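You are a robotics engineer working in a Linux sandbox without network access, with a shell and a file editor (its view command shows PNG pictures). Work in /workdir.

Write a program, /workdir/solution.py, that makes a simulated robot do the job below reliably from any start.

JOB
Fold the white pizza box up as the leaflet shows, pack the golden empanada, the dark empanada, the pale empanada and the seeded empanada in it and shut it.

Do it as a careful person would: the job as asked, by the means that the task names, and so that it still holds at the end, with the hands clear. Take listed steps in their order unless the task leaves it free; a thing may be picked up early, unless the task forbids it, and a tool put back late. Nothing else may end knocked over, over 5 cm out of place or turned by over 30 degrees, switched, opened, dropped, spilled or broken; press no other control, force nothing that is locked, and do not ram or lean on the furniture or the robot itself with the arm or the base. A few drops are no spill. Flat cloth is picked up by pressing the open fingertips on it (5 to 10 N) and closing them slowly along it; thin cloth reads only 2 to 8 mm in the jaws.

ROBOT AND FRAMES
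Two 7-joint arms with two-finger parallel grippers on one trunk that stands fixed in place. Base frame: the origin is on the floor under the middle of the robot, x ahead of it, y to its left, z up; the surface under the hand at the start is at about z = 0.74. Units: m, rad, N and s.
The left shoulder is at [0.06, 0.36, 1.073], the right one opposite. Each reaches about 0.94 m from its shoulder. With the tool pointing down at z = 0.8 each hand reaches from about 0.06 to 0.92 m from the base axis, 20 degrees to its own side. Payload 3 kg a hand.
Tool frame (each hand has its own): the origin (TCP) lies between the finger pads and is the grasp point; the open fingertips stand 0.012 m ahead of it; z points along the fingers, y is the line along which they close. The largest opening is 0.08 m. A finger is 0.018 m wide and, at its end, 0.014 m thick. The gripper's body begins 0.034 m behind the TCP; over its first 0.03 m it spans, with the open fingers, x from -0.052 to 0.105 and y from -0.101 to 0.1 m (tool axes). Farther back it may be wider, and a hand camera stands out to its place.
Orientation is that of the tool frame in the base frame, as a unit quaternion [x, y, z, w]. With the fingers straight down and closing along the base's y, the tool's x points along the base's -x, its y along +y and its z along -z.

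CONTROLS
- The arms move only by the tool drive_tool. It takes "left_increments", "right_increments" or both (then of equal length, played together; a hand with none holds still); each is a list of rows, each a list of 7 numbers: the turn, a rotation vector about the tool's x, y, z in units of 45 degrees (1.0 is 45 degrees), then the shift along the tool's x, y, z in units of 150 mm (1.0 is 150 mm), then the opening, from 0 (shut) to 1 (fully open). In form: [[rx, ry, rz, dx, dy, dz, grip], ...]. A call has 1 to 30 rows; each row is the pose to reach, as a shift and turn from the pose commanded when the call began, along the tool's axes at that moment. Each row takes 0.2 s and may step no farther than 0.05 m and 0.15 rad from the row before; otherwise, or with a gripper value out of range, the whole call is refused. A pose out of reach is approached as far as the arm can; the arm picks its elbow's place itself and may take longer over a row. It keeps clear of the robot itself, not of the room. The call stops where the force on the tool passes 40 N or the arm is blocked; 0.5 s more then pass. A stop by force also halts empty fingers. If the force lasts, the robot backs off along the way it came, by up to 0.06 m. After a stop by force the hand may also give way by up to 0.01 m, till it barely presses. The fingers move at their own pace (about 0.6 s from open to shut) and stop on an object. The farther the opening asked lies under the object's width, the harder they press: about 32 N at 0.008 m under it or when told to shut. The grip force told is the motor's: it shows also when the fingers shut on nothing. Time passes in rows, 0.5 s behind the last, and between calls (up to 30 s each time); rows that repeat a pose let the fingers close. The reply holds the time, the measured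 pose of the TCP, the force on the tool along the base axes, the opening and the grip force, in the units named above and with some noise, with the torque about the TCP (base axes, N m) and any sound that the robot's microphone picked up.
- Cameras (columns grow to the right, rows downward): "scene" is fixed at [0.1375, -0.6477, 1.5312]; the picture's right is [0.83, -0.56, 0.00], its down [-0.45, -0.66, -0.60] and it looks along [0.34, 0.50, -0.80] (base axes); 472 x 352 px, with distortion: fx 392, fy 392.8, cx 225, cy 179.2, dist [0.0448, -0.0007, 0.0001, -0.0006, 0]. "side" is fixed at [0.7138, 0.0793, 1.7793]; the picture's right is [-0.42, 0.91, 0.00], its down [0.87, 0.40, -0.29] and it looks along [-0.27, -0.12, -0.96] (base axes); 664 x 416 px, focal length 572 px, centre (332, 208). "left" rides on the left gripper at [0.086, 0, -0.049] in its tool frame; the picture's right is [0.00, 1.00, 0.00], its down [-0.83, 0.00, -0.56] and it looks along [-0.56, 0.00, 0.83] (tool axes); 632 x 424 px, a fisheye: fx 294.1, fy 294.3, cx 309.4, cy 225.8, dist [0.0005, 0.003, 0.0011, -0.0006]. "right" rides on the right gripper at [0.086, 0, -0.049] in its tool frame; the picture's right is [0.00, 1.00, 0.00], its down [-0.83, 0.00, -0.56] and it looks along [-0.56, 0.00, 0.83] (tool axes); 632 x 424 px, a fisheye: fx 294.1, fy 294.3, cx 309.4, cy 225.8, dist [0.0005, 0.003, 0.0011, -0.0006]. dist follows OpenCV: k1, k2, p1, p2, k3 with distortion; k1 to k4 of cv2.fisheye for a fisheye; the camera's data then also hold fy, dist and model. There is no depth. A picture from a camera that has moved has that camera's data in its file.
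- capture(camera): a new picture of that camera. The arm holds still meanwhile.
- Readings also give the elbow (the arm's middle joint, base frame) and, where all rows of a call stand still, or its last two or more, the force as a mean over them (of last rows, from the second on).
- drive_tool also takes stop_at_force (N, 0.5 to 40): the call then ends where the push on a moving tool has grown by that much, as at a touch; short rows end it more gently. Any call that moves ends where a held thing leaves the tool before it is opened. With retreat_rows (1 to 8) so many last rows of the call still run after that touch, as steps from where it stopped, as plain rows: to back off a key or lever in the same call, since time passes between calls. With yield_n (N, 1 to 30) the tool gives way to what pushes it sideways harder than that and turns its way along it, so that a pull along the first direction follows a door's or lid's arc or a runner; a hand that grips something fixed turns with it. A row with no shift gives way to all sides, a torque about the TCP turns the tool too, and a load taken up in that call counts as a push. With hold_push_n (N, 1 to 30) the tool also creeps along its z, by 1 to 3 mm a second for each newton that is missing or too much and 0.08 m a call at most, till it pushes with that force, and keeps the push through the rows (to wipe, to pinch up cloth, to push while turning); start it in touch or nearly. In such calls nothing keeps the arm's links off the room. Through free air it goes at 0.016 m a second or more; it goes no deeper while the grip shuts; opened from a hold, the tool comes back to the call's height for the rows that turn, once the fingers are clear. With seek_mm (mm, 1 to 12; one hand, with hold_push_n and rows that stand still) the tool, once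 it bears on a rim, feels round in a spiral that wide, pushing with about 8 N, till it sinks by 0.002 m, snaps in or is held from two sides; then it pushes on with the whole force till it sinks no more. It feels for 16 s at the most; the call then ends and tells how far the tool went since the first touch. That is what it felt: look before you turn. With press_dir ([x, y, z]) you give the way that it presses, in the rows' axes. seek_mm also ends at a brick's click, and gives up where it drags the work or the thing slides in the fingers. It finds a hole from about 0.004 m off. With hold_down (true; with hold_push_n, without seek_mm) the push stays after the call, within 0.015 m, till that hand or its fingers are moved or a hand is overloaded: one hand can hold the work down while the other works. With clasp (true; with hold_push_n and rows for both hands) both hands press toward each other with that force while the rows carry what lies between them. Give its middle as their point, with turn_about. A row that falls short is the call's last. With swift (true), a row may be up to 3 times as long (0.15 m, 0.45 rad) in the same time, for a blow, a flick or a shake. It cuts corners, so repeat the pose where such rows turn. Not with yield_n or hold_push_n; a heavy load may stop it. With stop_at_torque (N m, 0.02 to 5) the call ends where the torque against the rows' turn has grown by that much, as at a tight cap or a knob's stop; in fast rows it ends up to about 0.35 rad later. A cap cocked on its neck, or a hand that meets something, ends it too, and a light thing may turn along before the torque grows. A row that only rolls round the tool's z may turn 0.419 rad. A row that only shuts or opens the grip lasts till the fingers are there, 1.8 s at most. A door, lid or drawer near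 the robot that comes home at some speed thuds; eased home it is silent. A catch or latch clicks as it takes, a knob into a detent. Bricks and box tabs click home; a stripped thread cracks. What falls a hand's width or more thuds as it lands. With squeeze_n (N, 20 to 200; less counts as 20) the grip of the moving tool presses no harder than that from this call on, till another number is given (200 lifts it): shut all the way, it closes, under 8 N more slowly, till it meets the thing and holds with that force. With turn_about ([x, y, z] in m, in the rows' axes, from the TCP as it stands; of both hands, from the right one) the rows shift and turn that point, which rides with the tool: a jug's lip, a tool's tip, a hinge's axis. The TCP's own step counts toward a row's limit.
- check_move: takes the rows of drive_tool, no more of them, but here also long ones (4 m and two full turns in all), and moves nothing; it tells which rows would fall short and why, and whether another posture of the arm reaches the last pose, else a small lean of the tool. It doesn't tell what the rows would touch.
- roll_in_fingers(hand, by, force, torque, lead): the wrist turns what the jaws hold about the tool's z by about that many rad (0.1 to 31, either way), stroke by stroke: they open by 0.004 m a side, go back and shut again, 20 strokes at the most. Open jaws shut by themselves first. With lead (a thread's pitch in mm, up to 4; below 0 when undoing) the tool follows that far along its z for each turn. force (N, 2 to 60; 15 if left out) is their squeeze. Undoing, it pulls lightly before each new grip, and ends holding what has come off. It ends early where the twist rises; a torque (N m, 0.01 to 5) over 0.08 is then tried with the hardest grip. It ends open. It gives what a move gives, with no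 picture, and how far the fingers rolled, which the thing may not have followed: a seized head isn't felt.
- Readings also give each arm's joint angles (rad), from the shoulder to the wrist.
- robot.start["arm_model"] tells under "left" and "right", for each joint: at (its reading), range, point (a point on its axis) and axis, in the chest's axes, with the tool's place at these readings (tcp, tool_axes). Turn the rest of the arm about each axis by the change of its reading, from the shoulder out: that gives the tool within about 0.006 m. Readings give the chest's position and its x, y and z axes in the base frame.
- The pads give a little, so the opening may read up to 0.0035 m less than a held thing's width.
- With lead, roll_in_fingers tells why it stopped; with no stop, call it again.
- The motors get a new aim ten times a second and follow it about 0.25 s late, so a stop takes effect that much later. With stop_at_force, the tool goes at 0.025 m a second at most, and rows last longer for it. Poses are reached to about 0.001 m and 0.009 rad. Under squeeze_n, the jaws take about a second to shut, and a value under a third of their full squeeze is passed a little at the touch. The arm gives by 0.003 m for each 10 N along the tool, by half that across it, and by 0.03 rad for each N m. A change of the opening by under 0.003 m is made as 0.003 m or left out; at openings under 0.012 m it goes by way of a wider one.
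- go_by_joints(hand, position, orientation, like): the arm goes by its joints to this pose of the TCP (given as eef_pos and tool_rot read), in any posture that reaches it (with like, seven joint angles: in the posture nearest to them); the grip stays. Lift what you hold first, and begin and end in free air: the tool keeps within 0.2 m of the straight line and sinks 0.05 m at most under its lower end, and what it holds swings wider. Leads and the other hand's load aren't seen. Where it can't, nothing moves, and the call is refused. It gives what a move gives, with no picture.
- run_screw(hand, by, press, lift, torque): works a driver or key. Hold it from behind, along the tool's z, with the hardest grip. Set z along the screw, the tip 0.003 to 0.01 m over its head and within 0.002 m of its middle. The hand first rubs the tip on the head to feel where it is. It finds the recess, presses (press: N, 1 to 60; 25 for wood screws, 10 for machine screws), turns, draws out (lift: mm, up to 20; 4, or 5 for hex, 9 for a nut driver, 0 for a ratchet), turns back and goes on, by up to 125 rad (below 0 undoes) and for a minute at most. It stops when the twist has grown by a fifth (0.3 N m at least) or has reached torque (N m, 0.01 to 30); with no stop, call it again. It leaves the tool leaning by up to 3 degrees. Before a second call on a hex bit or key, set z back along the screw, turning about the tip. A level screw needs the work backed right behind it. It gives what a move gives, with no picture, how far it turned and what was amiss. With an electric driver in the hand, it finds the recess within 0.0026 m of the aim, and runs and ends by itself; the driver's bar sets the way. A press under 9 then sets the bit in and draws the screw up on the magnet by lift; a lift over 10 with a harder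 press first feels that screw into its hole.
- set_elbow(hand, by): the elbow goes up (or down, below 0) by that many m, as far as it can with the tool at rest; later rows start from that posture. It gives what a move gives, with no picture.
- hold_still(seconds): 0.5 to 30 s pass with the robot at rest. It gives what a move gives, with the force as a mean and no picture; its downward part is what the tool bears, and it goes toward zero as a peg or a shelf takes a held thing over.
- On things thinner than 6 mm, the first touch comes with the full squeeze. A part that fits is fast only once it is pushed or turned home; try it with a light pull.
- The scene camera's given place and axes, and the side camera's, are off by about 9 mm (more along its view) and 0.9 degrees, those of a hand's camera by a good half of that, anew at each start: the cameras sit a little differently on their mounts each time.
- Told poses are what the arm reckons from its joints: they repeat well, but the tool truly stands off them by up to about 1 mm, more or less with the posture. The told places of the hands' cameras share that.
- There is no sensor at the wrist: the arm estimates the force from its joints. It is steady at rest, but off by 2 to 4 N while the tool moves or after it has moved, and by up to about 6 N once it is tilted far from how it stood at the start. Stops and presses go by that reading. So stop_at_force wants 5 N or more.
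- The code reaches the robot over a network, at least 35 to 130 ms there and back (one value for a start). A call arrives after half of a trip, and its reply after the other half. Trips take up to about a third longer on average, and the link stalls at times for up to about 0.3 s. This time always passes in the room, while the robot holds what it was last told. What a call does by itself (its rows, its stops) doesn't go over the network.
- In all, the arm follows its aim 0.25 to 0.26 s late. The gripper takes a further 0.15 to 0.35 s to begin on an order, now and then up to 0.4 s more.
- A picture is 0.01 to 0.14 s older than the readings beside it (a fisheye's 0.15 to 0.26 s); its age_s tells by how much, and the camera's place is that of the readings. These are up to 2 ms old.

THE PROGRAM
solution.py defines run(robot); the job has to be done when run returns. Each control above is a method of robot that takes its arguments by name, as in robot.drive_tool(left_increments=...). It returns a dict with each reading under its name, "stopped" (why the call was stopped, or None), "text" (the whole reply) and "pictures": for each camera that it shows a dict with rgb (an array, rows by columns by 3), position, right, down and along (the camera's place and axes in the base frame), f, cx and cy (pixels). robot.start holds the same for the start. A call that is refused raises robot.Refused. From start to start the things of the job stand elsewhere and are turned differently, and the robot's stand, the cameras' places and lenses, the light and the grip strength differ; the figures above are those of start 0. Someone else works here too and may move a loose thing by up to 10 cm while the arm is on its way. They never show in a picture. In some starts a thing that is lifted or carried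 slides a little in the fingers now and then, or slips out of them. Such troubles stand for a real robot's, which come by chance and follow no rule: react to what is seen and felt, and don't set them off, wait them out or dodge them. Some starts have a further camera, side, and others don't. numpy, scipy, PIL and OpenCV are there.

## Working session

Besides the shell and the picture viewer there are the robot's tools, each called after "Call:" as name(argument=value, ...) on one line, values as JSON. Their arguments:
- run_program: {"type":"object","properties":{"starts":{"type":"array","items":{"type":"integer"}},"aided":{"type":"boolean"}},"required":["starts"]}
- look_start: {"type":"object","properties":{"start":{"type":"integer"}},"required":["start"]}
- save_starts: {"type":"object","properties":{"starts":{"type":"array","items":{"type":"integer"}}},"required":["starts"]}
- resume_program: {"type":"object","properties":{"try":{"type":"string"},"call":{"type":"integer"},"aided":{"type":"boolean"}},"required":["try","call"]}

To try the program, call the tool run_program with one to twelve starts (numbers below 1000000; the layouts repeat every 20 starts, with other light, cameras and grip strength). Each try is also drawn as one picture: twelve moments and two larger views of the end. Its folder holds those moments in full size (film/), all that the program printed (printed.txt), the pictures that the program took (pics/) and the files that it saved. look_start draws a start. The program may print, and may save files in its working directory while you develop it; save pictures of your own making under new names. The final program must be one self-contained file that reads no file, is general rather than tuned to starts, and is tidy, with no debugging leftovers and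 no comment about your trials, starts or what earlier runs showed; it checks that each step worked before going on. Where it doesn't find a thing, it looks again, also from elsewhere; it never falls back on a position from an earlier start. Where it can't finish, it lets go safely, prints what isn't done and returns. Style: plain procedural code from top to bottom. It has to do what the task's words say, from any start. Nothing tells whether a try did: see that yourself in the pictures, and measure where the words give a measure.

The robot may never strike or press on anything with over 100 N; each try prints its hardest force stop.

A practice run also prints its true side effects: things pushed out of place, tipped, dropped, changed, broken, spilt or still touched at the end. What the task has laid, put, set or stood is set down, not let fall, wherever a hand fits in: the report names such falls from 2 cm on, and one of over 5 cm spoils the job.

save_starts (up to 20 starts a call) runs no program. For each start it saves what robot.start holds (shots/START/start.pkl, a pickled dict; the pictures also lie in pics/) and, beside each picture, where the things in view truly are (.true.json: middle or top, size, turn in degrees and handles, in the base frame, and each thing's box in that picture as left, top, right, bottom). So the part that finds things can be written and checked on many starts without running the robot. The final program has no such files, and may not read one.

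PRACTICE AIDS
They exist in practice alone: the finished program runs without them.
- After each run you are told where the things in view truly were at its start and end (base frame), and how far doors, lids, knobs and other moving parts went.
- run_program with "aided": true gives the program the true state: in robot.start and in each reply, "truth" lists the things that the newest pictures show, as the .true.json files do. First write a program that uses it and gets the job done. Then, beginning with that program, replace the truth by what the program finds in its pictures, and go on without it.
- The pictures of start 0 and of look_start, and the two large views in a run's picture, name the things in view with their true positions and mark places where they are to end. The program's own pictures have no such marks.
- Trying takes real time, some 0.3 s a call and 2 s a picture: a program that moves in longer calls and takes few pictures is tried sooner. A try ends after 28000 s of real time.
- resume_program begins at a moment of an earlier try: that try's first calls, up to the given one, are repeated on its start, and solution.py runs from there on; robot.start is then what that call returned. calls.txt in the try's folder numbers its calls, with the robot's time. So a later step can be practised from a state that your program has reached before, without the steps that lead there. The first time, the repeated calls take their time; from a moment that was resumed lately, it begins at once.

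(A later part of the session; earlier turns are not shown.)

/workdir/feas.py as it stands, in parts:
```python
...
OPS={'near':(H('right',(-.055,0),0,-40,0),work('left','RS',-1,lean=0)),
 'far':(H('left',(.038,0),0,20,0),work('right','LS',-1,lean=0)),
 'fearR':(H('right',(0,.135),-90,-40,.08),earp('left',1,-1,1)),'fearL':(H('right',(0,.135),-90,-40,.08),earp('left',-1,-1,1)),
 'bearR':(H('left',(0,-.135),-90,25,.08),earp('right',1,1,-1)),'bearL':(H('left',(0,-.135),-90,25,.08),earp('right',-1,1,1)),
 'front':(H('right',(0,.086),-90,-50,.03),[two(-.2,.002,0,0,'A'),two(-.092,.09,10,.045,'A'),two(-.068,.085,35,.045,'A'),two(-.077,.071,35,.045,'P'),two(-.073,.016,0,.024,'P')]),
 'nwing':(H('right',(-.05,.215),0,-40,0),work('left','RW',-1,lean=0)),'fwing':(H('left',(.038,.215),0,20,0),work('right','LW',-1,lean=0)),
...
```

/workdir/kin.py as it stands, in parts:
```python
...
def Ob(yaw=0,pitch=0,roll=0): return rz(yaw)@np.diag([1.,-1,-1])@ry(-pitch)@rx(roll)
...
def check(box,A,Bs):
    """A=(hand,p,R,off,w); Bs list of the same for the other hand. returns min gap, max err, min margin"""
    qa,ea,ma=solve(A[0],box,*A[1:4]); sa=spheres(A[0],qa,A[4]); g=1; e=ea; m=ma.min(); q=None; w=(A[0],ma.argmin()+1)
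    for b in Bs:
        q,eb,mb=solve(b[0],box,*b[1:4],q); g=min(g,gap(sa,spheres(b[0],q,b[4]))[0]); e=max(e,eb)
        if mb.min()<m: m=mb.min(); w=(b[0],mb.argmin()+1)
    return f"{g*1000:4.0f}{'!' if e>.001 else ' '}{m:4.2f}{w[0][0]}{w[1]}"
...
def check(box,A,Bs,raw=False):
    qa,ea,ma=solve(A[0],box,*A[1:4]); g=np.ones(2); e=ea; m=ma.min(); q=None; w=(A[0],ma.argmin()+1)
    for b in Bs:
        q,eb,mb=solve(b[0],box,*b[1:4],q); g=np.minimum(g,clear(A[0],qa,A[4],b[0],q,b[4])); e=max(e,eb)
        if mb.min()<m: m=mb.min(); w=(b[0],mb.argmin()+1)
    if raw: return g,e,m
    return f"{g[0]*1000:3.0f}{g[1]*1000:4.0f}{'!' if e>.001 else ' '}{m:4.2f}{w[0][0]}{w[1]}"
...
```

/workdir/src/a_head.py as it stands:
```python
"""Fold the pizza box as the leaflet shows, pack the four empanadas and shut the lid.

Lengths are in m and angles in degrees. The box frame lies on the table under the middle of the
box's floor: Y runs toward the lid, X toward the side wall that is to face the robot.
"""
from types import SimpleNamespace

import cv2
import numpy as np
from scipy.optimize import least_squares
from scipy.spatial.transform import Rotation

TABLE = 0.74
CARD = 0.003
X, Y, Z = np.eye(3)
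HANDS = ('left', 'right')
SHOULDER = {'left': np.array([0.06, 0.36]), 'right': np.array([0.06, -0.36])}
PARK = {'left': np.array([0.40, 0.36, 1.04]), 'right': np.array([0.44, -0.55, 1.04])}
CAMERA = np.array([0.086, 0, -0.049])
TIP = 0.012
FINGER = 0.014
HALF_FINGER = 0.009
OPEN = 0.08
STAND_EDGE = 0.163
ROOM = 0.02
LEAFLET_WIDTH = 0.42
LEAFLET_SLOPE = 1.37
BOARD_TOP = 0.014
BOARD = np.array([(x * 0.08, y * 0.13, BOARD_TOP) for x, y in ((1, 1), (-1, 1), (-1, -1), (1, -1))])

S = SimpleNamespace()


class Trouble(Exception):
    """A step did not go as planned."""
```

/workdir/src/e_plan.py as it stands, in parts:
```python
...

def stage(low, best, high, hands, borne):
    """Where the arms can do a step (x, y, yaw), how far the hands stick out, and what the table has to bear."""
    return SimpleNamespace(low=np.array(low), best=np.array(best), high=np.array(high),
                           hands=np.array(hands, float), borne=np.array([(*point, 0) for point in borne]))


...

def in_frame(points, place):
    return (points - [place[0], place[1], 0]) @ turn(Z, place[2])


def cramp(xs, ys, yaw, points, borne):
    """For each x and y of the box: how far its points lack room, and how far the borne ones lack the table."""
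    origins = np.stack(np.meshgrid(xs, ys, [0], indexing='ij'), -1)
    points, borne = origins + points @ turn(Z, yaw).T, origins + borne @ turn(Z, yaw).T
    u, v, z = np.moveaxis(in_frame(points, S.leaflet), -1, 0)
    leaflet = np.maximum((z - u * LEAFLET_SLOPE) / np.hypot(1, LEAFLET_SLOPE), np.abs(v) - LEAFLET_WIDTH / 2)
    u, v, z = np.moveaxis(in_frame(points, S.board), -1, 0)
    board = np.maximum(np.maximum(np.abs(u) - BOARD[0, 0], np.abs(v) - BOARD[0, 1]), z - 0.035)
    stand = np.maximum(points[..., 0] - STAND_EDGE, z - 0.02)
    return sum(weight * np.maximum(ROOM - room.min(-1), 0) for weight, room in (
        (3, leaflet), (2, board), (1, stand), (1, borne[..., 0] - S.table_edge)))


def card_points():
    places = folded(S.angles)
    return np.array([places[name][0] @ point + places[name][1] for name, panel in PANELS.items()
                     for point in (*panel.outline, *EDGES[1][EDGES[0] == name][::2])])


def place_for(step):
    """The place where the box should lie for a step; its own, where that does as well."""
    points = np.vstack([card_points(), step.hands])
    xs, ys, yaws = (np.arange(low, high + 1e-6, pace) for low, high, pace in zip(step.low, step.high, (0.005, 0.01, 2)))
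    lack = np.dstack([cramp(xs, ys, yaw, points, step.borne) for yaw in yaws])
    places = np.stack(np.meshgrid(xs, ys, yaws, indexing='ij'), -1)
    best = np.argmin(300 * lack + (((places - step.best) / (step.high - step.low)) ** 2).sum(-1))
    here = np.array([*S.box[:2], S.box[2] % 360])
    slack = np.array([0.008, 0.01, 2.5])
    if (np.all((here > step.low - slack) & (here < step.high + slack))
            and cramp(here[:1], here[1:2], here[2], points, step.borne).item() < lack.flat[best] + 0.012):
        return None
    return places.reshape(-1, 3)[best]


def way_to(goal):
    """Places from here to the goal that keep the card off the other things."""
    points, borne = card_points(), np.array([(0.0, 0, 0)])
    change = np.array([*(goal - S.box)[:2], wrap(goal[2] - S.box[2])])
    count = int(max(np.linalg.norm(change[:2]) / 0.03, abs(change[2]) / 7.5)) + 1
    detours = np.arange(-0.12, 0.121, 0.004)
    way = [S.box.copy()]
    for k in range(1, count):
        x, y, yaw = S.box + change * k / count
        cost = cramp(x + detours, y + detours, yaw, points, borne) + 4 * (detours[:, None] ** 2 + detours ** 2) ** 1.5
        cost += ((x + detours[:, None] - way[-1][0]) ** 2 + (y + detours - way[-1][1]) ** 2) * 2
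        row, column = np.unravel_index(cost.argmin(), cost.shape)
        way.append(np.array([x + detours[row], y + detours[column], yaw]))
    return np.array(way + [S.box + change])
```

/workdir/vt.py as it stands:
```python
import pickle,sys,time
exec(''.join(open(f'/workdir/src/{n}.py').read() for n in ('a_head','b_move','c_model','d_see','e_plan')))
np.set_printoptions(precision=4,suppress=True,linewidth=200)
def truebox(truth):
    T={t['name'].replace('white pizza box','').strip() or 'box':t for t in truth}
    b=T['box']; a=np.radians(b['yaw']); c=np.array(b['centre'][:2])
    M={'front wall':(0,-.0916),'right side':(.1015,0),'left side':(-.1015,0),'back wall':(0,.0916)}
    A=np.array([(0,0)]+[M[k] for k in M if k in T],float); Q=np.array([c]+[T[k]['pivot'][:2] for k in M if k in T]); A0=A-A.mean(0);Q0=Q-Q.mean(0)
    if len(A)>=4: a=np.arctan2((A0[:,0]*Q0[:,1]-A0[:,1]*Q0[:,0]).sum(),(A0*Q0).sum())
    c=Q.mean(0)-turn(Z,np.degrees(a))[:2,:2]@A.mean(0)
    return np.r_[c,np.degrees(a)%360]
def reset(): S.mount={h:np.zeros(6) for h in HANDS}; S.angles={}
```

```bash
cd /workdir && for r in 033 034 036 037; do echo "=== $r"; sed -n '/^def run/,$p' runs/${r}_start18/solution.py; cut -c1-200 runs/${r}_start18/printed.txt | tail -${N:-42}; done 2>&1 | cut -c1-260
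```

```text
=== 033
def run(robot):
  try:
    init(robot)
    setbox(things('side'))
    up('right',0.05); up('left',0.05)
    RH=O(-90,-40); oh=(-0.009,0,0.012)
    free('right',at((0,0.2,0.15),RH,oh),RH,1)
    press('right',(0,0.135,0.003),RH,oh,20); setbox()
    k=dict(r=0.044,wall=86)
    ear('left',1,-1,1,145,**k); free('left',R=O(-150)); setbox(); ear('left',-1,-1,1,145,**k)
    RH=O(-90,25); oh=(0.009,0,0.012)
    free('left',at((0,-0.135,0.1),RH,oh),RH,1)
    up('right',0.1)
    press('left',(0,-0.135,0.003),RH,oh,20,1); setbox()
    ear('right',1,1,-1,150,**k); setbox(); ear('right',-1,1,1,150,**k)
    up('left',0.11); up('right',0.05); setbox(things('side'))
    RH=O(-90,-50); oh=(-0.009,0,0.012)
    free('right',at((0,0.2,0.15),O(0),oh),O(0),0.4); free('right',at((0,0.12,0.1),RH,oh),RH,0.4)
    press('right',(0,0.086,0.003),RH,oh,24); setbox(); show('hold')
    R=O(0); free('left',at((0,-0.25,0.1),R),R,0)
    lift('left','right',(0,-0.0916),(0,-1),0.1054,R,final=70,N=8,g=0)
    setbox(things('side'))
    w=0.045; L=0.1054
    two('left',-.2,.1,10,w,'A',0); two('left',-.195,.035,10,w,'A',0)
    for t in (27,35,45,55,65,75,82,88,91):
        a=np.radians(t); h=0.015-0.005*(t-27)/64
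        two('left',round(-.0916-L*np.cos(a)-0.0015*np.sin(a)-h*0.17*(t<80),4),round(.0015+L*np.sin(a)-h,4),10,w,'A',t in(45,82,91))
    wait(6); setbox()
    for t,ro in ((15,25),(30,40),(45,45),(60,45)):
        a=np.radians(t); r=0.042
        two('left',-.096+r*np.sin(a)-0.0015*np.cos(a),.0525+r*np.cos(a)+0.0015*np.sin(a),ro,w,'A')
    show('up',cam='side')
    for a in ((-.096,.04,35,.045),(-.096,.04,25,.045),(-.096,.04,15,.045),(-.095,.04,0,.045),(-.094,.03,0,.04),(-.094,.022,0,.032),(-.094,.017,0,.024),(-.094,.015,0,.016),(-.094,.014,0,.008)): two('left',*a)
    wait(2); show('end',cam='side'); print(S['r']['text'][-200:])
    two('left',-.1,.014,0,.03); up('left',0.1); show('rel',cam='side')
  except SystemExit: pass
grip RS=87 RF=-1 RB=-12 box[0 0 2] y177 t0 L[ 104.  -132.3   29.3]f[0 0 0]
0.0042
90 RS=86 RF=90 RB=-12 box[0 0 2] y177 t0 L[ 60.  -88.1  32.6]f[ 0 -2  0]
145 RS=81 RF=142 RB=-12 box[0 0 2] y177 t0 L[ 78.7 -51.9  31.4]f[ 1 -1 -1]
rel RS=82 RF=83 RB=-12 box[0 0 1] y177 t0 
grip LS=84 LF=3 RB=-12 box[0 0 2] y177 t0 L[-103.  -131.9   29.2]f[ 0 -1 -1]
0.0044
90 LS=84 LF=90 RF=83 RB=-12 box[0 0 2] y177 t0 L[-59.  -87.5  32.5]f[ 0 -2  0]
145 LS=80 LF=141 RB=-12 box[0 0 2] y177 t0 L[-77.7 -50.9  30.8]f[ 2  1 -1]
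   ! stopped in row 4 (left hand): the held thing left the tool; the commanded pose is now the measured one
rel LS=78 LF=84 RB=-12 box[0 0 2] y177 t0 
grip RS=84 LF=83 RF=83 RB=2 box[0 0 2] y177 t0 R[103.2 131.2  28.8]f[-1 -1  0]
0.0042
90 RS=86 LF=83 RF=83 RB=90 box[0 0 2] y177 t0 R[59.  87.3 31.4]f[-1  1  1]
150 LS=78 RS=82 LF=83 RF=83 RB=147 box[0 0 2] y177 t0 R[81.3 49.3 30.4]f[-1  1  0]
rel LS=78 RS=83 LF=83 RF=83 RB=85 box[0 0 2] y177 t0 
grip LS=83 LF=83 RF=83 LB=2 box[0 0 2] y177 t0 R[-103.6  131.3   28.9]f[-1  1  1]
0.0044
90 LS=84 LF=83 RF=83 LB=90 RB=85 box[0 0 2] y177 t0 R[-59.9  87.3  32. ]f[-1  1  0]
150 LS=80 RS=83 LF=83 RF=83 LB=147 RB=85 box[0 0 2] y177 t0 R[-81.4  48.9  30.4]f[2 1 0]
rel LS=81 RS=83 LF=83 RF=83 LB=86 RB=85 box[0 0 2] y177 t0 
hold LS=81 RS=83 LF=83 RF=83 LB=86 RB=85 box[0 0 1] y177 t0 L[   0.8 -126.6  108.2]f[ 1 -1  0] R[-3.  79.6  9.7]f[ 2 -2 24]
top 2.9 tip [  -0.8 -196.1    1.4] d 5.1 k 0 pre LS=81 RS=83 LF=83 RF=83 LB=86 RB=85 box[0 1 1] y177 t0 L[  -0.7 -210.1    1.5]f[  0 -13   4] R[-2.8 76.3  9.5]f[ 2 -1 26]
30 LS=81 RS=83 LF=83 RF=83 LB=86 RB=85 F=17 T=12 I=11 box[0 2 1] y177 t0 L[  -0.4 -194.1   51.9]f[ 0 -7  1] R[-2.9 76.2  9.5]f[ 2 -1 25]
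70 LS=81 RS=83 LF=83 RF=83 LB=86 RB=85 F=55 T=14 I=13 box[0 2 1] y177 t0 L[  -0.2 -140.2   97.9]f[ 2 -6  6] R[-2.7 76.2  9.5]f[ 2 -1 25]
rel LS=81 RS=83 RF=83 LB=86 RB=85 F=26 box[0 2 1] y177 t0 
(-170, 62, 10, 0.045) 43.9  LS=81 RS=83 LF=83 RF=83 LB=86 RB=85 F=40 T=2 I=2 box[0 0 1] y177 t0 L[  -0.1 -205.6   56.8]f[ 1 -4  0]
(-108, 95, 10, 0.045) 44.2  LS=80 RS=83 LF=86 RF=87 LB=86 RB=85 F=76 T=6 I=5 box[0 0 1] y177 t0 L[   0.  -143.5   89.1]f[ 0 -3  1]
(-91, 97, 10, 0.045) 44.2  LS=80 RS=83 LF=89 RF=89 LB=86 RB=85 F=86 T=6 I=5 box[0 0 1] y177 t0 L[   0.2 -127.2   90.8]f[ 0 -3 -1]
(-87, 93, 25, 0.045) 44.5  LS=80 RS=83 LF=90 RF=90 LB=86 RB=85 F=90 T=5 I=5 box[0 0 1] y177 t0 L[  -0.3 -119.8   78.1]f[-1 -2  2]
(-76, 90, 40, 0.045) 44.7  LS=80 RS=82 LF=98 RF=101 LB=86 RB=85 F=92 T=12 I=10 box[0 0 1] y177 t0 L[  -0.1 -104.7   66.8]f[ 1 -4  5]
(-67, 83, 45, 0.045) 45.2  LS=80 RS=82 LF=102 RF=107 LB=86 RB=85 F=92 T=23 I=13 box[0 0 1] y177 t0 L[  0.1 -93.   59.2]f[ 1 -5  7]
(-60, 75, 45, 0.045) 46.0  LS=80 RS=82 LF=102 RF=107 LB=86 RB=85 F=92 T=45 I=13 box[0 0 1] y177 t0 L[ -0.1 -85.3  51.6]f[-1 -2  9]
up LS=80 RS=82 LF=102 RF=106 LB=86 RB=85 F=92 T=45 I=13 box[0 0 1] y177 t0 L[ -0.1 -85.3  51.6]f[-1 -2  9] R[-2.8 73.7  9.5]f[ 0 -1 26]
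(-96, 40, 35, 0.045) 44.7  LS=80 RS=82 LF=109 RF=119 LB=86 RB=85 F=93 T=55 I=11 box[0 0 1] y177 t0 L[ -0.2 -77.4  53.8]f[ 0 -5  5]
(-96, 40, 25, 0.045) 44.2  LS=82 RS=82 LF=110 RF=115 LB=86 RB=85 F=93 T=60 I=15 box[0 0 1] y177 t0 L[ -0.3 -77.4  52.9]f[ 2 -9 10]
(-96, 40, 15, 0.045) 43.2  LS=82 RS=82 LF=110 RF=113 LB=86 RB=85 F=93 T=55 I=29 box[0 0 1] y177 t0 L[ -1.4 -76.3  53. ]f[  6 -12  18]
   ! stopped in row 2 (left hand): the force on the tool passed its limit at 41 N (the readings are from after the stop); the commanded pose is now the measured one
(-95, 40, 0, 0.045) 44.5  LS=83 RS=83 LF=104 RF=104 LB=86 RB=85 F=92 T=52 I=37 box[0 2 1] y177 t0 L[ -3.1 -74.1  57.1]f[ 1 -1  4]
=== 034
def run(robot):
  try:
    init(robot)
    setbox(things('side'))
    w=0.045
    for a in ((-.087,.095,20,w),(-.076,.092,30,w),(-.068,.085,35,w)): two('left',*a,'A')
    for a in ((-.077,.071,35,w),(-.076,.064,30,w),(-.075,.057,20,w),(-.074,.05,10,.036),(-.073,.04,0,.03),(-.073,.028,0,.03),(-.073,.016,0,.024)): two('left',*a,'P')
    show('up',cam='side')
    for a in ((-.094,.015,0,.016),(-.094,.014,0,.008)): two('left',*a)
    wait(2); show('end'); print(S['r']['text'][-200:])
    two('left',-.1,.014,0,.03); up('left',0.1); show('rel',cam='side')
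  except SystemExit: pass
(-87, 95, 20, 0.045) 44.5  LS=80 RS=83 LF=90 RF=90 LB=86 RB=85 F=90 T=5 I=5 box[0 0 1] y177 t0 L[  -0.1 -121.2   83.1]f[ 1 -2  2]
(-76, 92, 30, 0.045) 44.2  LS=80 RS=82 LF=98 RF=100 LB=86 RB=85 F=92 T=11 I=10 box[0 0 1] y177 t0 L[  -0.1 -107.6   74.8]f[ 1 -5  4]
(-68, 85, 35, 0.045) 45.0  LS=80 RS=82 LF=102 RF=106 LB=86 RB=85 F=92 T=20 I=13 box[0 0 1] y177 t0 L[ -0.7 -97.7  66.6]f[ 1 -3  6]
(-77, 71, 35, 0.045) 45.5  LS=80 RS=82 LF=101 RF=105 LB=86 RB=85 F=92 T=28 I=13 box[0 0 1] y177 t0 L[ -1.1 -95.1  61.6]f[ 1 -3  8]
(-76, 64, 30, 0.045) 45.8  LS=80 RS=82 LF=97 RF=97 LB=86 RB=85 F=91 T=41 I=14 box[0 0 1] y177 t0 L[ -0.8 -94.4  56.1]f[-1 -1  7]
(-75, 57, 20, 0.045) 46.0  LS=81 RS=82 LF=98 RF=97 LB=86 RB=85 F=91 T=50 I=18 box[0 0 1] y177 t0 L[ -1.  -93.9  54.9]f[ 1  0 11]
(-74, 50, 10, 0.036) 36.9  LS=85 RS=85 LF=97 RF=97 LB=86 RB=85 F=90 T=65 I=26 box[0 0 1] y177 t0 L[ -1.2 -89.1  52.5]f[ 1  0 12]
(-73, 40, 0, 0.03) 30.4  LS=90 RS=90 LF=92 RF=92 LB=87 RB=85 F=90 T=98 I=22 box[0 0 1] y177 t0 L[ -0.8 -85.9  44.7]f[0 0 8]
(-73, 28, 0, 0.03) 30.7  LS=90 RS=90 LF=91 RF=91 LB=87 RB=85 F=90 T=98 I=47 box[0 0 1] y177 t0 L[ -0.4 -85.   31.9]f[0 2 8]
(-73, 16, 0, 0.024) 24.4  LS=90 RS=90 LF=90 RF=90 LB=87 RB=85 F=90 T=98 I=59 box[0 0 1] y177 t0 L[ -0.3 -82.1  18.6]f[0 2 5]
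up LS=90 RS=90 LF=90 RF=90 LB=87 RB=85 F=90 T=98 I=59 box[0 0 1] y177 t0 L[ -0.3 -82.1  18.6]f[0 2 5] R[-2.8 73.7  9.9]f[ 1 -2 26]
(-94, 15, 0, 0.016) 22.1  LS=90 RS=90 LF=90 RF=90 LB=87 RB=85 F=89 T=96 I=63 box[0 0 1] y177 t0 L[ -0.1 -82.8  18.4]f[1 1 6]
(-94, 14, 0, 0.008) 21.3  LS=90 RS=90 LF=90 RF=90 LB=87 RB=85 F=89 T=94 I=66 box[0 0 1] y177 t0 L[ -0.2 -83.5  18.4]f[-1  9  6]
end LS=90 RS=90 LF=90 RF=90 LB=87 RB=85 F=89 T=93 I=68 box[ 0 -1  1] y177 t0 L[ -0.1 -84.   18.4]f[-1  8  6] R[-2.8 73.7  9.9]f[ 1 -1 26]
[-0.079, 0.627, 0.269, 2.204, 1.414, 0.719, 0.45]
right_elbow: [0.3109, -0.3581, 1.2821]
chest position: [-0.0005, 0.0001, 1.073]
chest axes: [[1.0, 0.0, 0.0005], [0.0, 1.0, 0.0], [-0.0005, 0.0, 1.0]]
(-100, 14, 0, 0.03) 30.7  LS=90 RS=90 LF=90 RF=90 LB=87 RB=85 F=89 T=94 I=63 box[ 0 -1  1] y177 t0 L[  0.  -83.3  15. ]f[1 1 1]
rel LS=84 RS=88 LF=83 RF=86 LB=87 RB=85 F=52 T=55 I=37 box[ 0 -1  1] y177 t0 L[ -0.9 -84.9 113.4]f[ 1 -1  0] R[-2.9 73.6  9.9]f[ 1 -1 25]
=== 036
def run(robot):
  try:
    init(robot); S['g']['left']=0
    setbox(things('side'))
    for ro in (8,4,0,-4,0,4,0):
        w=S['r']['left_width']; R=O(0,0,ro)
        goto('left',at((0,-.0931,0.0175),R,(0,w/2,0.012)),R,0,step=0.004); st()
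    wait(2); st()
    two('left',-.103,.017,0,0.03); up('left',0.1); wait(2); show('rel',cam='side')
  except SystemExit: pass
14.6 20.2 [] []  LS=89 RS=90 RF=90 LB=87 RB=85 F=89 T=75 I=95 box[0 0 1] y177 t0 L[ -0.1 -85.8  19.1]f[1 4 6]
14.3 19.9 [] []  LS=89 RS=90 RF=90 LB=87 RB=85 F=89 T=75 I=95 box[0 0 1] y177 t0 L[ -0.2 -86.   19.4]f[0 2 7]
14.6 19.8 [] []  LS=89 RS=90 RF=90 LB=87 RB=85 F=89 T=75 I=96 box[0 0 1] y177 t0 L[ -0.3 -86.3  19.2]f[3 3 9]
15.1 20.1 [] []  LS=88 RS=90 RF=90 LB=87 RB=85 F=90 T=72 I=99 box[0 0 1] y177 t0 L[ -0.3 -86.2  19. ]f[ 3  3 10]
9.6 20.0 [] []  LS=88 RS=89 RF=90 LB=87 RB=85 F=90 T=69 I=109 box[0 0 1] y177 t0 L[ -0.2 -88.   19.1]f[ 4 -3  9]
9.9 19.7 [] []  LS=88 RS=89 RF=90 LB=87 RB=85 F=90 T=71 I=109 box[0 0 1] y177 t0 L[ -0.3 -87.5  18.7]f[-1  7  7]
9.4 19.4 [] []  LS=89 RS=89 RF=90 LB=87 RB=85 F=90 T=76 I=104 box[0 0 1] y177 t0 L[ -0.4 -88.2  18.4]f[0 4 8]
9.4 20.1 [] []  LS=89 RS=89 RF=90 LB=87 RB=85 F=90 T=76 I=104 box[0 0 1] y177 t0 L[ -0.4 -88.3  18.4]f[1 5 7]
(-103, 17, 0, 0.03) 30.4  LS=89 RS=89 RF=90 LB=87 RB=85 F=90 T=77 I=102 box[0 0 1] y177 t0 L[ -0.2 -90.6  14.3]f[ 0 -1  2]
rel LS=89 RS=89 RF=90 LB=87 RB=85 F=90 T=77 I=102 box[0 0 1] y177 t0 L[ -0.8 -90.4 113.9]f[ 0 -1  0] R[-2.9 74.   9.7]f[ 0 -2 24]
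=== 037
def run(robot):
  try:
    init(robot)
    setbox(things('side'))
    R=O(0); off=(0,0,0.012)
    free('left',at((0,-0.088,0.065),R,off),R,0)
    for z in (0.056,0.054,0.052,0.05,0.048):
        goto('left',at((0,-0.088,z),R,off),R); st()
    wait(3); st()
    up('left',0.1); wait(2); show('rel',cam='left'); print(list(S['r'].keys()))
  except SystemExit: pass
[]  LS=89 RS=89 RF=90 LB=87 RB=85 F=90 T=78 I=101 box[0 0 1] y177 t0 L[ -0.4 -88.1  56.2]f[ 1 -1  0]
[]  LS=89 RS=89 RF=90 LB=87 RB=85 F=90 T=78 I=101 box[0 0 1] y177 t0 L[ -0.5 -88.3  55.2]f[ 0 -1  3]
   ! heard: click, click
['heard: click, click']  LS=89 RS=89 RF=90 LB=87 RB=85 F=90 T=80 I=99 box[0 0 1] y177 t0 L[ -0.5 -88.2  54.8]f[ 1 -2  7]
[]  LS=89 RS=89 RF=90 LB=87 RB=85 F=90 T=80 I=99 box[0 0 1] y177 t0 L[ -0.4 -87.8  54.7]f[ 3 -2 10]
[]  LS=89 RS=89 RF=90 LB=87 RB=85 F=90 T=81 I=98 box[0 0 1] y177 t0 L[ -0.6 -87.2  54.6]f[ 4 -2 14]
[]  LS=89 RS=89 RF=90 LB=87 RB=85 F=90 T=81 I=98 box[0 0 1] y177 t0 L[ -0.6 -87.2  54.5]f[ 4 -2 14]
rel LS=89 RS=89 RF=90 LB=87 RB=85 F=90 T=81 I=98 box[0 0 1] y177 t0 L[ -0.4 -88.8 148. ]f[ 0 -1  0] R[-2.8 73.8  9.9]f[ 1 -2 25]
['stopped', 'text', 'time', 'left_eef_pos', 'left_tool_rot', 'left_ft_force', 'left_mean force', 'left_torque', 'left_width', 'left_grasp_force', 'left_joint angles', 'left_elbow', 'right_eef_pos', 'r
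```

```bash
cd /workdir && cat > /tmp/f.py <<'E'
import sys; sys.path.insert(0,'/workdir')
from feas import *
def stroke(h,piv,out,L,yaw):
    o=[]; piv=np.array(piv+(0.0015,)); out=np.array(out+(0,),float)
    for t,r,w in ((0,L+.005,0),(60,L,0),(85,L-.011,0),(120,L-.011,.047),(156,L-.011,.08)):
        a=np.radians(t); o.append((h,piv+out*r*np.cos(a)+np.array([0,0,r*np.sin(a)]),Ob(yaw),(0,.014+w/2,.012),w))
    return o
OPS['near']=(OPS['near'][0],stroke('left',(.1015,0),(1,0),.051,-90)); OPS['far']=(OPS['far'][0],stroke('right',(-.1015,0),(-1,0),.051,90))
OPS['nwing']=(OPS['nwing'][0],stroke('left',(.097,.215),(1,0),.043,-90)); OPS['fwing']=(OPS['fwing'][0],stroke('right',(-.097,.215),(-1,0),.043,90))
for name in sys.argv[1].split(','):
    for yaw in map(float,sys.argv[2].split(',')):
        ys=list(map(float,sys.argv[3].split(','))); print(name,yaw,'y:',ys)
        for x in eval(sys.argv[4]): print('  ',x,' |'.join(kin.check((x,y,yaw),*OPS[name]) for y in ys))
E
(python3 /tmp/f.py near,far 140,150,160,170 -.3,-.22,-.14 .40,.46,.52 > /tmp/f1.txt & python3 /tmp/f.py nwing,fwing 140,150,160,170 -.18,-.1,-.02 .47,.54,.61 > /tmp/f2.txt; wait); paste /tmp/f1.txt /tmp/f2.txt | expand -t 60
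```

```text
near 140.0 y: [-0.3, -0.22, -0.14]                          nwing 140.0 y: [-0.18, -0.1, -0.02]
   0.4  22  76 0.72r4 | 22  76 0.71r4 | 22  76 0.53l4          0.47  12  61 0.51r4 | 12  68 0.48r4 | 12  68 0.50r4
   0.46  22  76 0.92r4 | 22  76 0.85l4 | 22  76 0.62l4         0.54  12  68 0.73r4 | 12  68 0.70r4 | 12  68 0.69l4
   0.52  22  76 0.87l2 | 22  76 0.97l4 | 22  76 0.74l4         0.61  12  68 0.83l2 | 12  68 0.94r4 | 12  68 0.81l4
near 150.0 y: [-0.3, -0.22, -0.14]                          nwing 150.0 y: [-0.18, -0.1, -0.02]
   0.4  22  76 0.77r4 | 22  76 0.77r4 | 22  76 0.57l4          0.47  12  40 0.66r4 | 12  68 0.63r4 | 12  68 0.64r4
   0.46  22  76 0.93l2 | 22  76 0.90l4 | 22  76 0.66l4         0.54  12  68 0.79l2 | 12  68 0.86r4 | 12  68 0.85l4
   0.52  22  76 0.85l2 | 22  76 0.97r2 | 22  76 0.77l4         0.61  12  68 0.69l2 | 12  68 0.90l2 | 12  68 0.97l4
near 160.0 y: [-0.3, -0.22, -0.14]                          nwing 160.0 y: [-0.18, -0.1, -0.02]
   0.4  22  69 0.81r4 | 22  76 0.83r4 | 22  76 0.63l4          0.47  12  14 0.73l2 | 12  68 0.78r4 | 12  68 0.80r4
   0.46  22  76 0.89l2 | 22  76 0.97l4 | 22  76 0.72l4         0.54  12  68 0.64l2 | 12  68 0.88l2 | 12  68 1.02l4
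   0.52  22  76 0.82l2 | 22  76 0.93r2 | 22  76 0.82l4         0.61  12  68 0.47l2 | 12  68 0.79l2 | 12  68 0.91r2
near 170.0 y: [-0.3, -0.22, -0.14]                          nwing 170.0 y: [-0.18, -0.1, -0.02]
   0.4  22  26 0.84r4 | 22  76 0.88r4 | 22  76 0.71l4          0.47  12  37 0.57l2 | 12  52 0.84l2 | 12  68 0.97r4
   0.46  22  72 0.85l2 | 22  76 1.01l2 | 22  76 0.79l4         0.54  12  68 0.30l2 | 12  68 0.76l2 | 12  68 0.95l2
   0.52  22  76 0.77l2 | 22  76 0.90r2 | 22  76 0.86r2         0.61  33  56!0.13l2 | 12  66 0.63l2 | 12  68 0.78r2
far 140.0 y: [-0.3, -0.22, -0.14]                           fwing 140.0 y: [-0.18, -0.1, -0.02]
   0.4  17  20 0.43r4 | 17  26 0.45r4 | 17  37 0.51l6          0.47  12   2 0.23r4 | 12  15 0.22r4 | 12  30 0.26r4
   0.46  17  21 0.63r4 | 17  26 0.64r4 | 17  35 0.56l6         0.54  12  19 0.44r4 | 12  24 0.43r4 | 12  32 0.47r4
   0.52  17  21 0.70l2 | 17  25 0.78l6 | 17  32 0.63l6         0.61  12  22 0.66l2 | 12  24 0.66r4 | 12  30 0.67l6
far 150.0 y: [-0.3, -0.22, -0.14]                           fwing 150.0 y: [-0.18, -0.1, -0.02]
   0.4  17  17 0.47r4 | 17  22 0.49r4 | 17  28 0.56r4          0.47  12   6 0.36r4 | 12  13 0.34r4 | 12  25 0.38r4
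   0.46  17  21 0.67r4 | 17  21 0.69r4 | 17  26 0.62l6         0.54  12  24 0.58r4 | 12  22 0.57r4 | 12  24 0.60r4
   0.52  17  21 0.69l2 | 17  21 0.83l6 | 17  25 0.67l6         0.61  12  25 0.51l2 | 12  22 0.75l2 | 12  23 0.79l6
far 160.0 y: [-0.3, -0.22, -0.14]                           fwing 160.0 y: [-0.18, -0.1, -0.02]
   0.4  17  16 0.50r4 | 17  20 0.53r4 | 17  23 0.61r4          0.47  12  14 0.49r4 | 12  17 0.48r4 | 12  22 0.51r4
   0.46  17  24 0.70r4 | 17  21 0.73r4 | 17  21 0.69l6         0.54  12  32 0.47l2 | 12  25 0.71r4 | 12  22 0.74r4
   0.52  17  24 0.67l2 | 17  21 0.85l2 | 17  21 0.74l6         0.61  25  40!0.08l2 | 12  25 0.64l2 | 12  22 0.82l2
far 170.0 y: [-0.3, -0.22, -0.14]                           fwing 170.0 y: [-0.18, -0.1, -0.02]
   0.4  17   1 0.52r4 | 17   2 0.57r4 | 17   6 0.48l7          0.47  12  17 0.42l2 | 12   7 0.61r4 | 12   8 0.65r4
   0.46  17  13 0.72r4 | 17  14 0.71l7 | 17  19 0.66l7         0.54  22  41!0.18l2 | 12  22 0.64l2 | 12  22 0.82l7
   0.52  17  25 0.64l2 | 17  24 0.84l2 | 17  21 0.82l6         0.61  45  61!0.36l2 | 19  30!0.00l2 | 12  26 0.73l2
```

```bash
cd /workdir && python3 - <<'E'
s=open('src/e_plan.py').read()
a=s.index('def stage('); b=s.index('def in_frame')
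s=s[:a]+'''def stage(low, best, high, hands, borne, then=None):
    """Where the arms can do a step (x, y, yaw), how far the hands stick out, and what the table has to bear."""
    return SimpleNamespace(low=np.array(low), best=np.array(best), high=np.array(high), then=then,
                           hands=np.array(hands, float), borne=np.array([(*point, 0) for point in borne]))


STAGES = {
    'near wall': stage((0.40, -0.30, 140), (0.49, -0.20, 152), (0.58, -0.10, 162),
                       [(0.19, 0, 0)], [(0.145, 0), (0.04, 0.12)], 'far wall'),
    'far wall': stage((0.40, -0.30, 140), (0.49, -0.20, 152), (0.58, -0.10, 162),
                      [(-0.19, 0, 0), (-0.275, -0.03, 0.047), (-0.275, 0.03, 0.047)], [(0.08, 0), (0.04, 0.2)]),
    'near ears': stage((0.49, -0.30, 176), (0.52, -0.23, 182), (0.56, -0.12, 190),
                       [(0, -0.24, 0.06)], [(0.1, -0.09), (0.1, 0.09)], 'far ears'),
    'far ears': stage((0.42, -0.29, 170), (0.50, -0.23, 180), (0.54, -0.12, 186),
                      [(-0.21, -0.13, 0.07), (-0.21, 0.13, 0.07), (0, -0.24, 0.06)],
                      [(0.1, -0.09), (0.1, 0.09)], 'front'),
    'front': stage((0.42, -0.37, 166), (0.49, -0.27, 180), (0.56, -0.15, 190),
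                   [(0, -0.28, 0), (-0.03, -0.34, 0.04), (0.03, -0.34, 0.04)],
                   [(0.07, -0.09), (0.07, 0.09), (0, -0.2)]),
    'near wing': stage((0.48, -0.16, 140), (0.54, -0.07, 154), (0.61, 0.02, 164),
                       [(0.175, 0.215, 0), (0.185, 0.215, 0.03)], [(0.135, 0.215)], 'far wing'),
    'far wing': stage((0.48, -0.16, 140), (0.54, -0.07, 154), (0.61, 0.02, 164),
                      [(-0.175, 0.215, 0), (-0.262, 0.185, 0.047), (-0.262, 0.245, 0.047)], [(0.07, 0.215)]),
    'lid': stage((0.44, -0.17, 178), (0.50, -0.08, 184), (0.56, 0.0, 192),
                 [(0, 0.48, 0), (-0.2, 0.26, 0.07), (0, -0.215, 0.04)],
                 [(0.1, -0.09), (0.1, 0.09), (0.04, 0.35)])}


'''+s[b:]
s=s.replace('''    return sum(weight * np.maximum(ROOM - room.min(-1), 0) for weight, room in (
        (3, leaflet), (2, board), (1, stand), (1, borne[..., 0] - S.table_edge)))''','''    return sum(weight * np.maximum(wanted - room.min(-1), 0) for weight, wanted, room in (
        (3, 0.016, leaflet), (2, 0.018, board), (1, 0.008, stand), (1, 0.015, borne[..., 0] - S.table_edge)))''')
a=s.index('def place_for('); b=s.index('def way_to')
s=s[:a]+'''def place_for(name):
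    """Where the box should lie for a step, and if it can be for the next one; None if it does as well where it is."""
    def lack(step, xs, ys, yaws):
        return np.dstack([cramp(xs, ys, yaw, np.vstack([card, step.hands]), step.borne) for yaw in yaws])

    step, card = STAGES[name], card_points()
    grid = [np.arange(low, high + 1e-6, pace) for low, high, pace in zip(step.low, step.high, (0.005, 0.01, 2))]
    places, lacks = np.stack(np.meshgrid(*grid, indexing='ij'), -1), lack(step, *grid)
    cost = 300 * lacks + (((places - step.best) / (step.high - step.low)) ** 2).sum(-1)
    best = np.argmin(cost + 30 * lack(STAGES[step.then], *grid) if step.then else cost)
    here, slack = np.array([*S.box[:2], S.box[2] % 360]), np.array([0.006, 0.01, 2.5])
    if (np.all((here > step.low - slack) & (here < step.high + slack))
            and lack(step, *here[:, None]).item() < lacks.flat[best] + 0.014):
        return None
    return places.reshape(-1, 3)[best]


'''+s[b:]
open('src/e_plan.py','w').write(s)
s=open('src/a_head.py').read().replace("ROOM = 0.02\n","")
open('src/a_head.py','w').write(s)
E
cat > /tmp/t.py <<'E'
exec(open('/workdir/vt.py').read())
L=pickle.load(open('lay.pkl','rb'))
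W={'near wall':88,'far wall':88}; E={f'{s} {e} ear':88 for s in SIDES for e in ENDS}; F=dict(front=90,top=90,inner=90)
AN={'near wall':{},'far wall':{'near wall':88}, 'near ears':W,'far ears':W,'front':{**W,**E},'near wing':{**W,**E,**F},'far wing':{**W,**E,**F,'near wing':90},'lid':{**W,**E,**F,'near wing':90,'far wing':90}}
res={}
for s,l in L.items():
    S.box=l['box'].copy(); S.leaflet=l['leaflet']; S.board=l['board']; S.table_edge=l['edge']; line=f'{s:2d}'; res[s]={}
    for n,st in STAGES.items():
        S.angles=AN[n]; g=place_for(n); m=0
        if g is not None:
            w=way_to(g); m=max(cramp(p[:1],p[1:2],p[2],card_points(),np.zeros((1,3))).item() for p in w[1:]); S.box=g
            if s==5 and n=='near wall': W5=w
        c=cramp(S.box[:1],S.box[1:2],S.box[2],np.vstack([card_points(),st.hands]),st.borne).item(); res[s][n]=S.box.copy()
        line+=f"|= {c*1000:.0f}" if g is None else f"|{S.box[0]:.3f} {S.box[1]:5.2f} {S.box[2]:.0f} {c*1000:.0f} {m*1000:.0f}"
    print(line)
print(W5.T.round(3)); pickle.dump(res,open('/tmp/res.pkl','wb'))
E
time python3 /tmp/t.py
```

```text
 0|= 0|0.475 -0.20 152 0 0|0.520 -0.23 182 0 0|= 0|= 0|0.540 -0.07 154 0 0|= 0|0.485 -0.09 184 0 0
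 1|0.450 -0.20 150 0 0|= 0|0.505 -0.23 182 0 0|= 0|0.495 -0.30 178 0 0|0.540 -0.08 154 0 0|= 0|0.515 -0.16 184 0 0
 2|= 0|= 0|0.520 -0.23 182 0 0|= 0|0.490 -0.27 180 0 0|0.540 -0.07 154 0 0|= 0|0.500 -0.13 184 0 0
 3|= 0|0.490 -0.20 152 0 0|0.520 -0.23 182 0 0|= 0|= 0|0.545 -0.07 154 0 0|= 0|0.500 -0.08 184 0 0
 4|0.480 -0.20 152 0 0|= 0|0.520 -0.23 182 0 0|= 0|= 0|0.540 -0.07 154 0 0|= 0|0.500 -0.08 184 0 0
 5|0.490 -0.20 152 0 26|= 0|0.520 -0.23 182 0 0|= 0|= 0|0.540 -0.07 154 0 0|= 0|0.500 -0.08 184 0 0
 6|0.440 -0.18 152 0 0|= 0|0.520 -0.26 182 0 0|= 0|= 0|0.540 -0.08 152 0 0|= 0|0.480 -0.09 184 0 0
 7|0.490 -0.20 152 0 0|= 0|0.520 -0.23 182 0 0|= 0|= 0|0.540 -0.07 154 0 0|= 0|0.500 -0.09 184 0 0
 8|0.525 -0.20 152 0 0|= 0|0.520 -0.23 182 0 0|= 0|= 0|0.590 -0.07 162 0 0|= 0|0.505 -0.08 184 0 0
 9|0.490 -0.20 152 0 0|= 0|0.520 -0.23 182 0 0|= 0|0.480 -0.27 182 0 0|0.550 -0.10 156 0 0|= 0|0.500 -0.08 184 0 0
10|0.490 -0.21 152 0 0|= 0|0.520 -0.23 182 0 0|= 0|0.475 -0.27 182 0 0|0.555 -0.10 158 0 0|= 0|0.490 -0.09 184 0 0
11|0.480 -0.21 152 0 0|= 0|0.515 -0.24 182 0 0|= 0|0.475 -0.29 182 0 0|0.530 -0.10 156 0 0|= 0|0.485 -0.14 184 0 0
12|0.410 -0.22 160 0 0|= 0|0.490 -0.30 176 11 11|0.460 -0.27 180 0 0|0.465 -0.35 184 0 0|0.505 -0.14 152 0 0|= 0|0.440 -0.17 188 3 0
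13|0.490 -0.20 152 0 0|= 0|0.520 -0.23 182 0 0|= 0|0.490 -0.27 180 0 0|0.540 -0.07 154 0 0|= 0|0.500 -0.13 184 0 0
14|0.490 -0.21 152 0 0|= 0|0.520 -0.23 182 0 0|= 0|0.490 -0.32 178 0 0|0.525 -0.10 156 0 0|= 0|0.555 -0.12 180 0 0
15|0.475 -0.21 152 0 0|= 0|0.510 -0.25 182 0 0|= 0|0.490 -0.32 180 0 0|0.515 -0.11 154 0 0|= 0|0.440 -0.13 190 0 0
16|= 0|= 0|0.520 -0.23 182 0 0|= 0|0.490 -0.27 180 0 0|0.540 -0.07 154 0 0|= 0|0.500 -0.08 184 0 0
17|0.490 -0.20 152 0 0|= 0|0.520 -0.23 182 0 0|= 0|= 0|0.540 -0.07 154 0 0|= 0|0.500 -0.08 184 0 0
18|0.515 -0.20 152 0 0|= 0|0.520 -0.23 182 0 0|= 0|= 0|0.580 -0.07 162 0 0|= 0|0.500 -0.08 184 0 0
19|0.445 -0.23 148 0 0|= 0|0.505 -0.22 178 0 0|= 0|0.495 -0.35 178 0 0|0.535 -0.14 152 0 0|= 0|0.440 -0.17 192 21 0
[[  0.459   0.461   0.462   0.464   0.478   0.503   0.505   0.502   0.5     0.498   0.519   0.521   0.511   0.504   0.506   0.507   0.505   0.503   0.5     0.49 ]
 [ -0.329  -0.33   -0.331  -0.329  -0.326  -0.323  -0.32   -0.317  -0.311  -0.304  -0.297  -0.298  -0.292  -0.285  -0.286  -0.287  -0.276  -0.266  -0.259  -0.2  ]
 [ 15.     22.211  29.421  36.632  43.842  51.053  58.263  65.474  72.684  79.895  87.105  94.316 101.526 108.737 115.947 123.158 130.368 137.579 144.789 152.   ]]
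real	0m25.886s
user	0m22.243s
sys	0m2.880s
```

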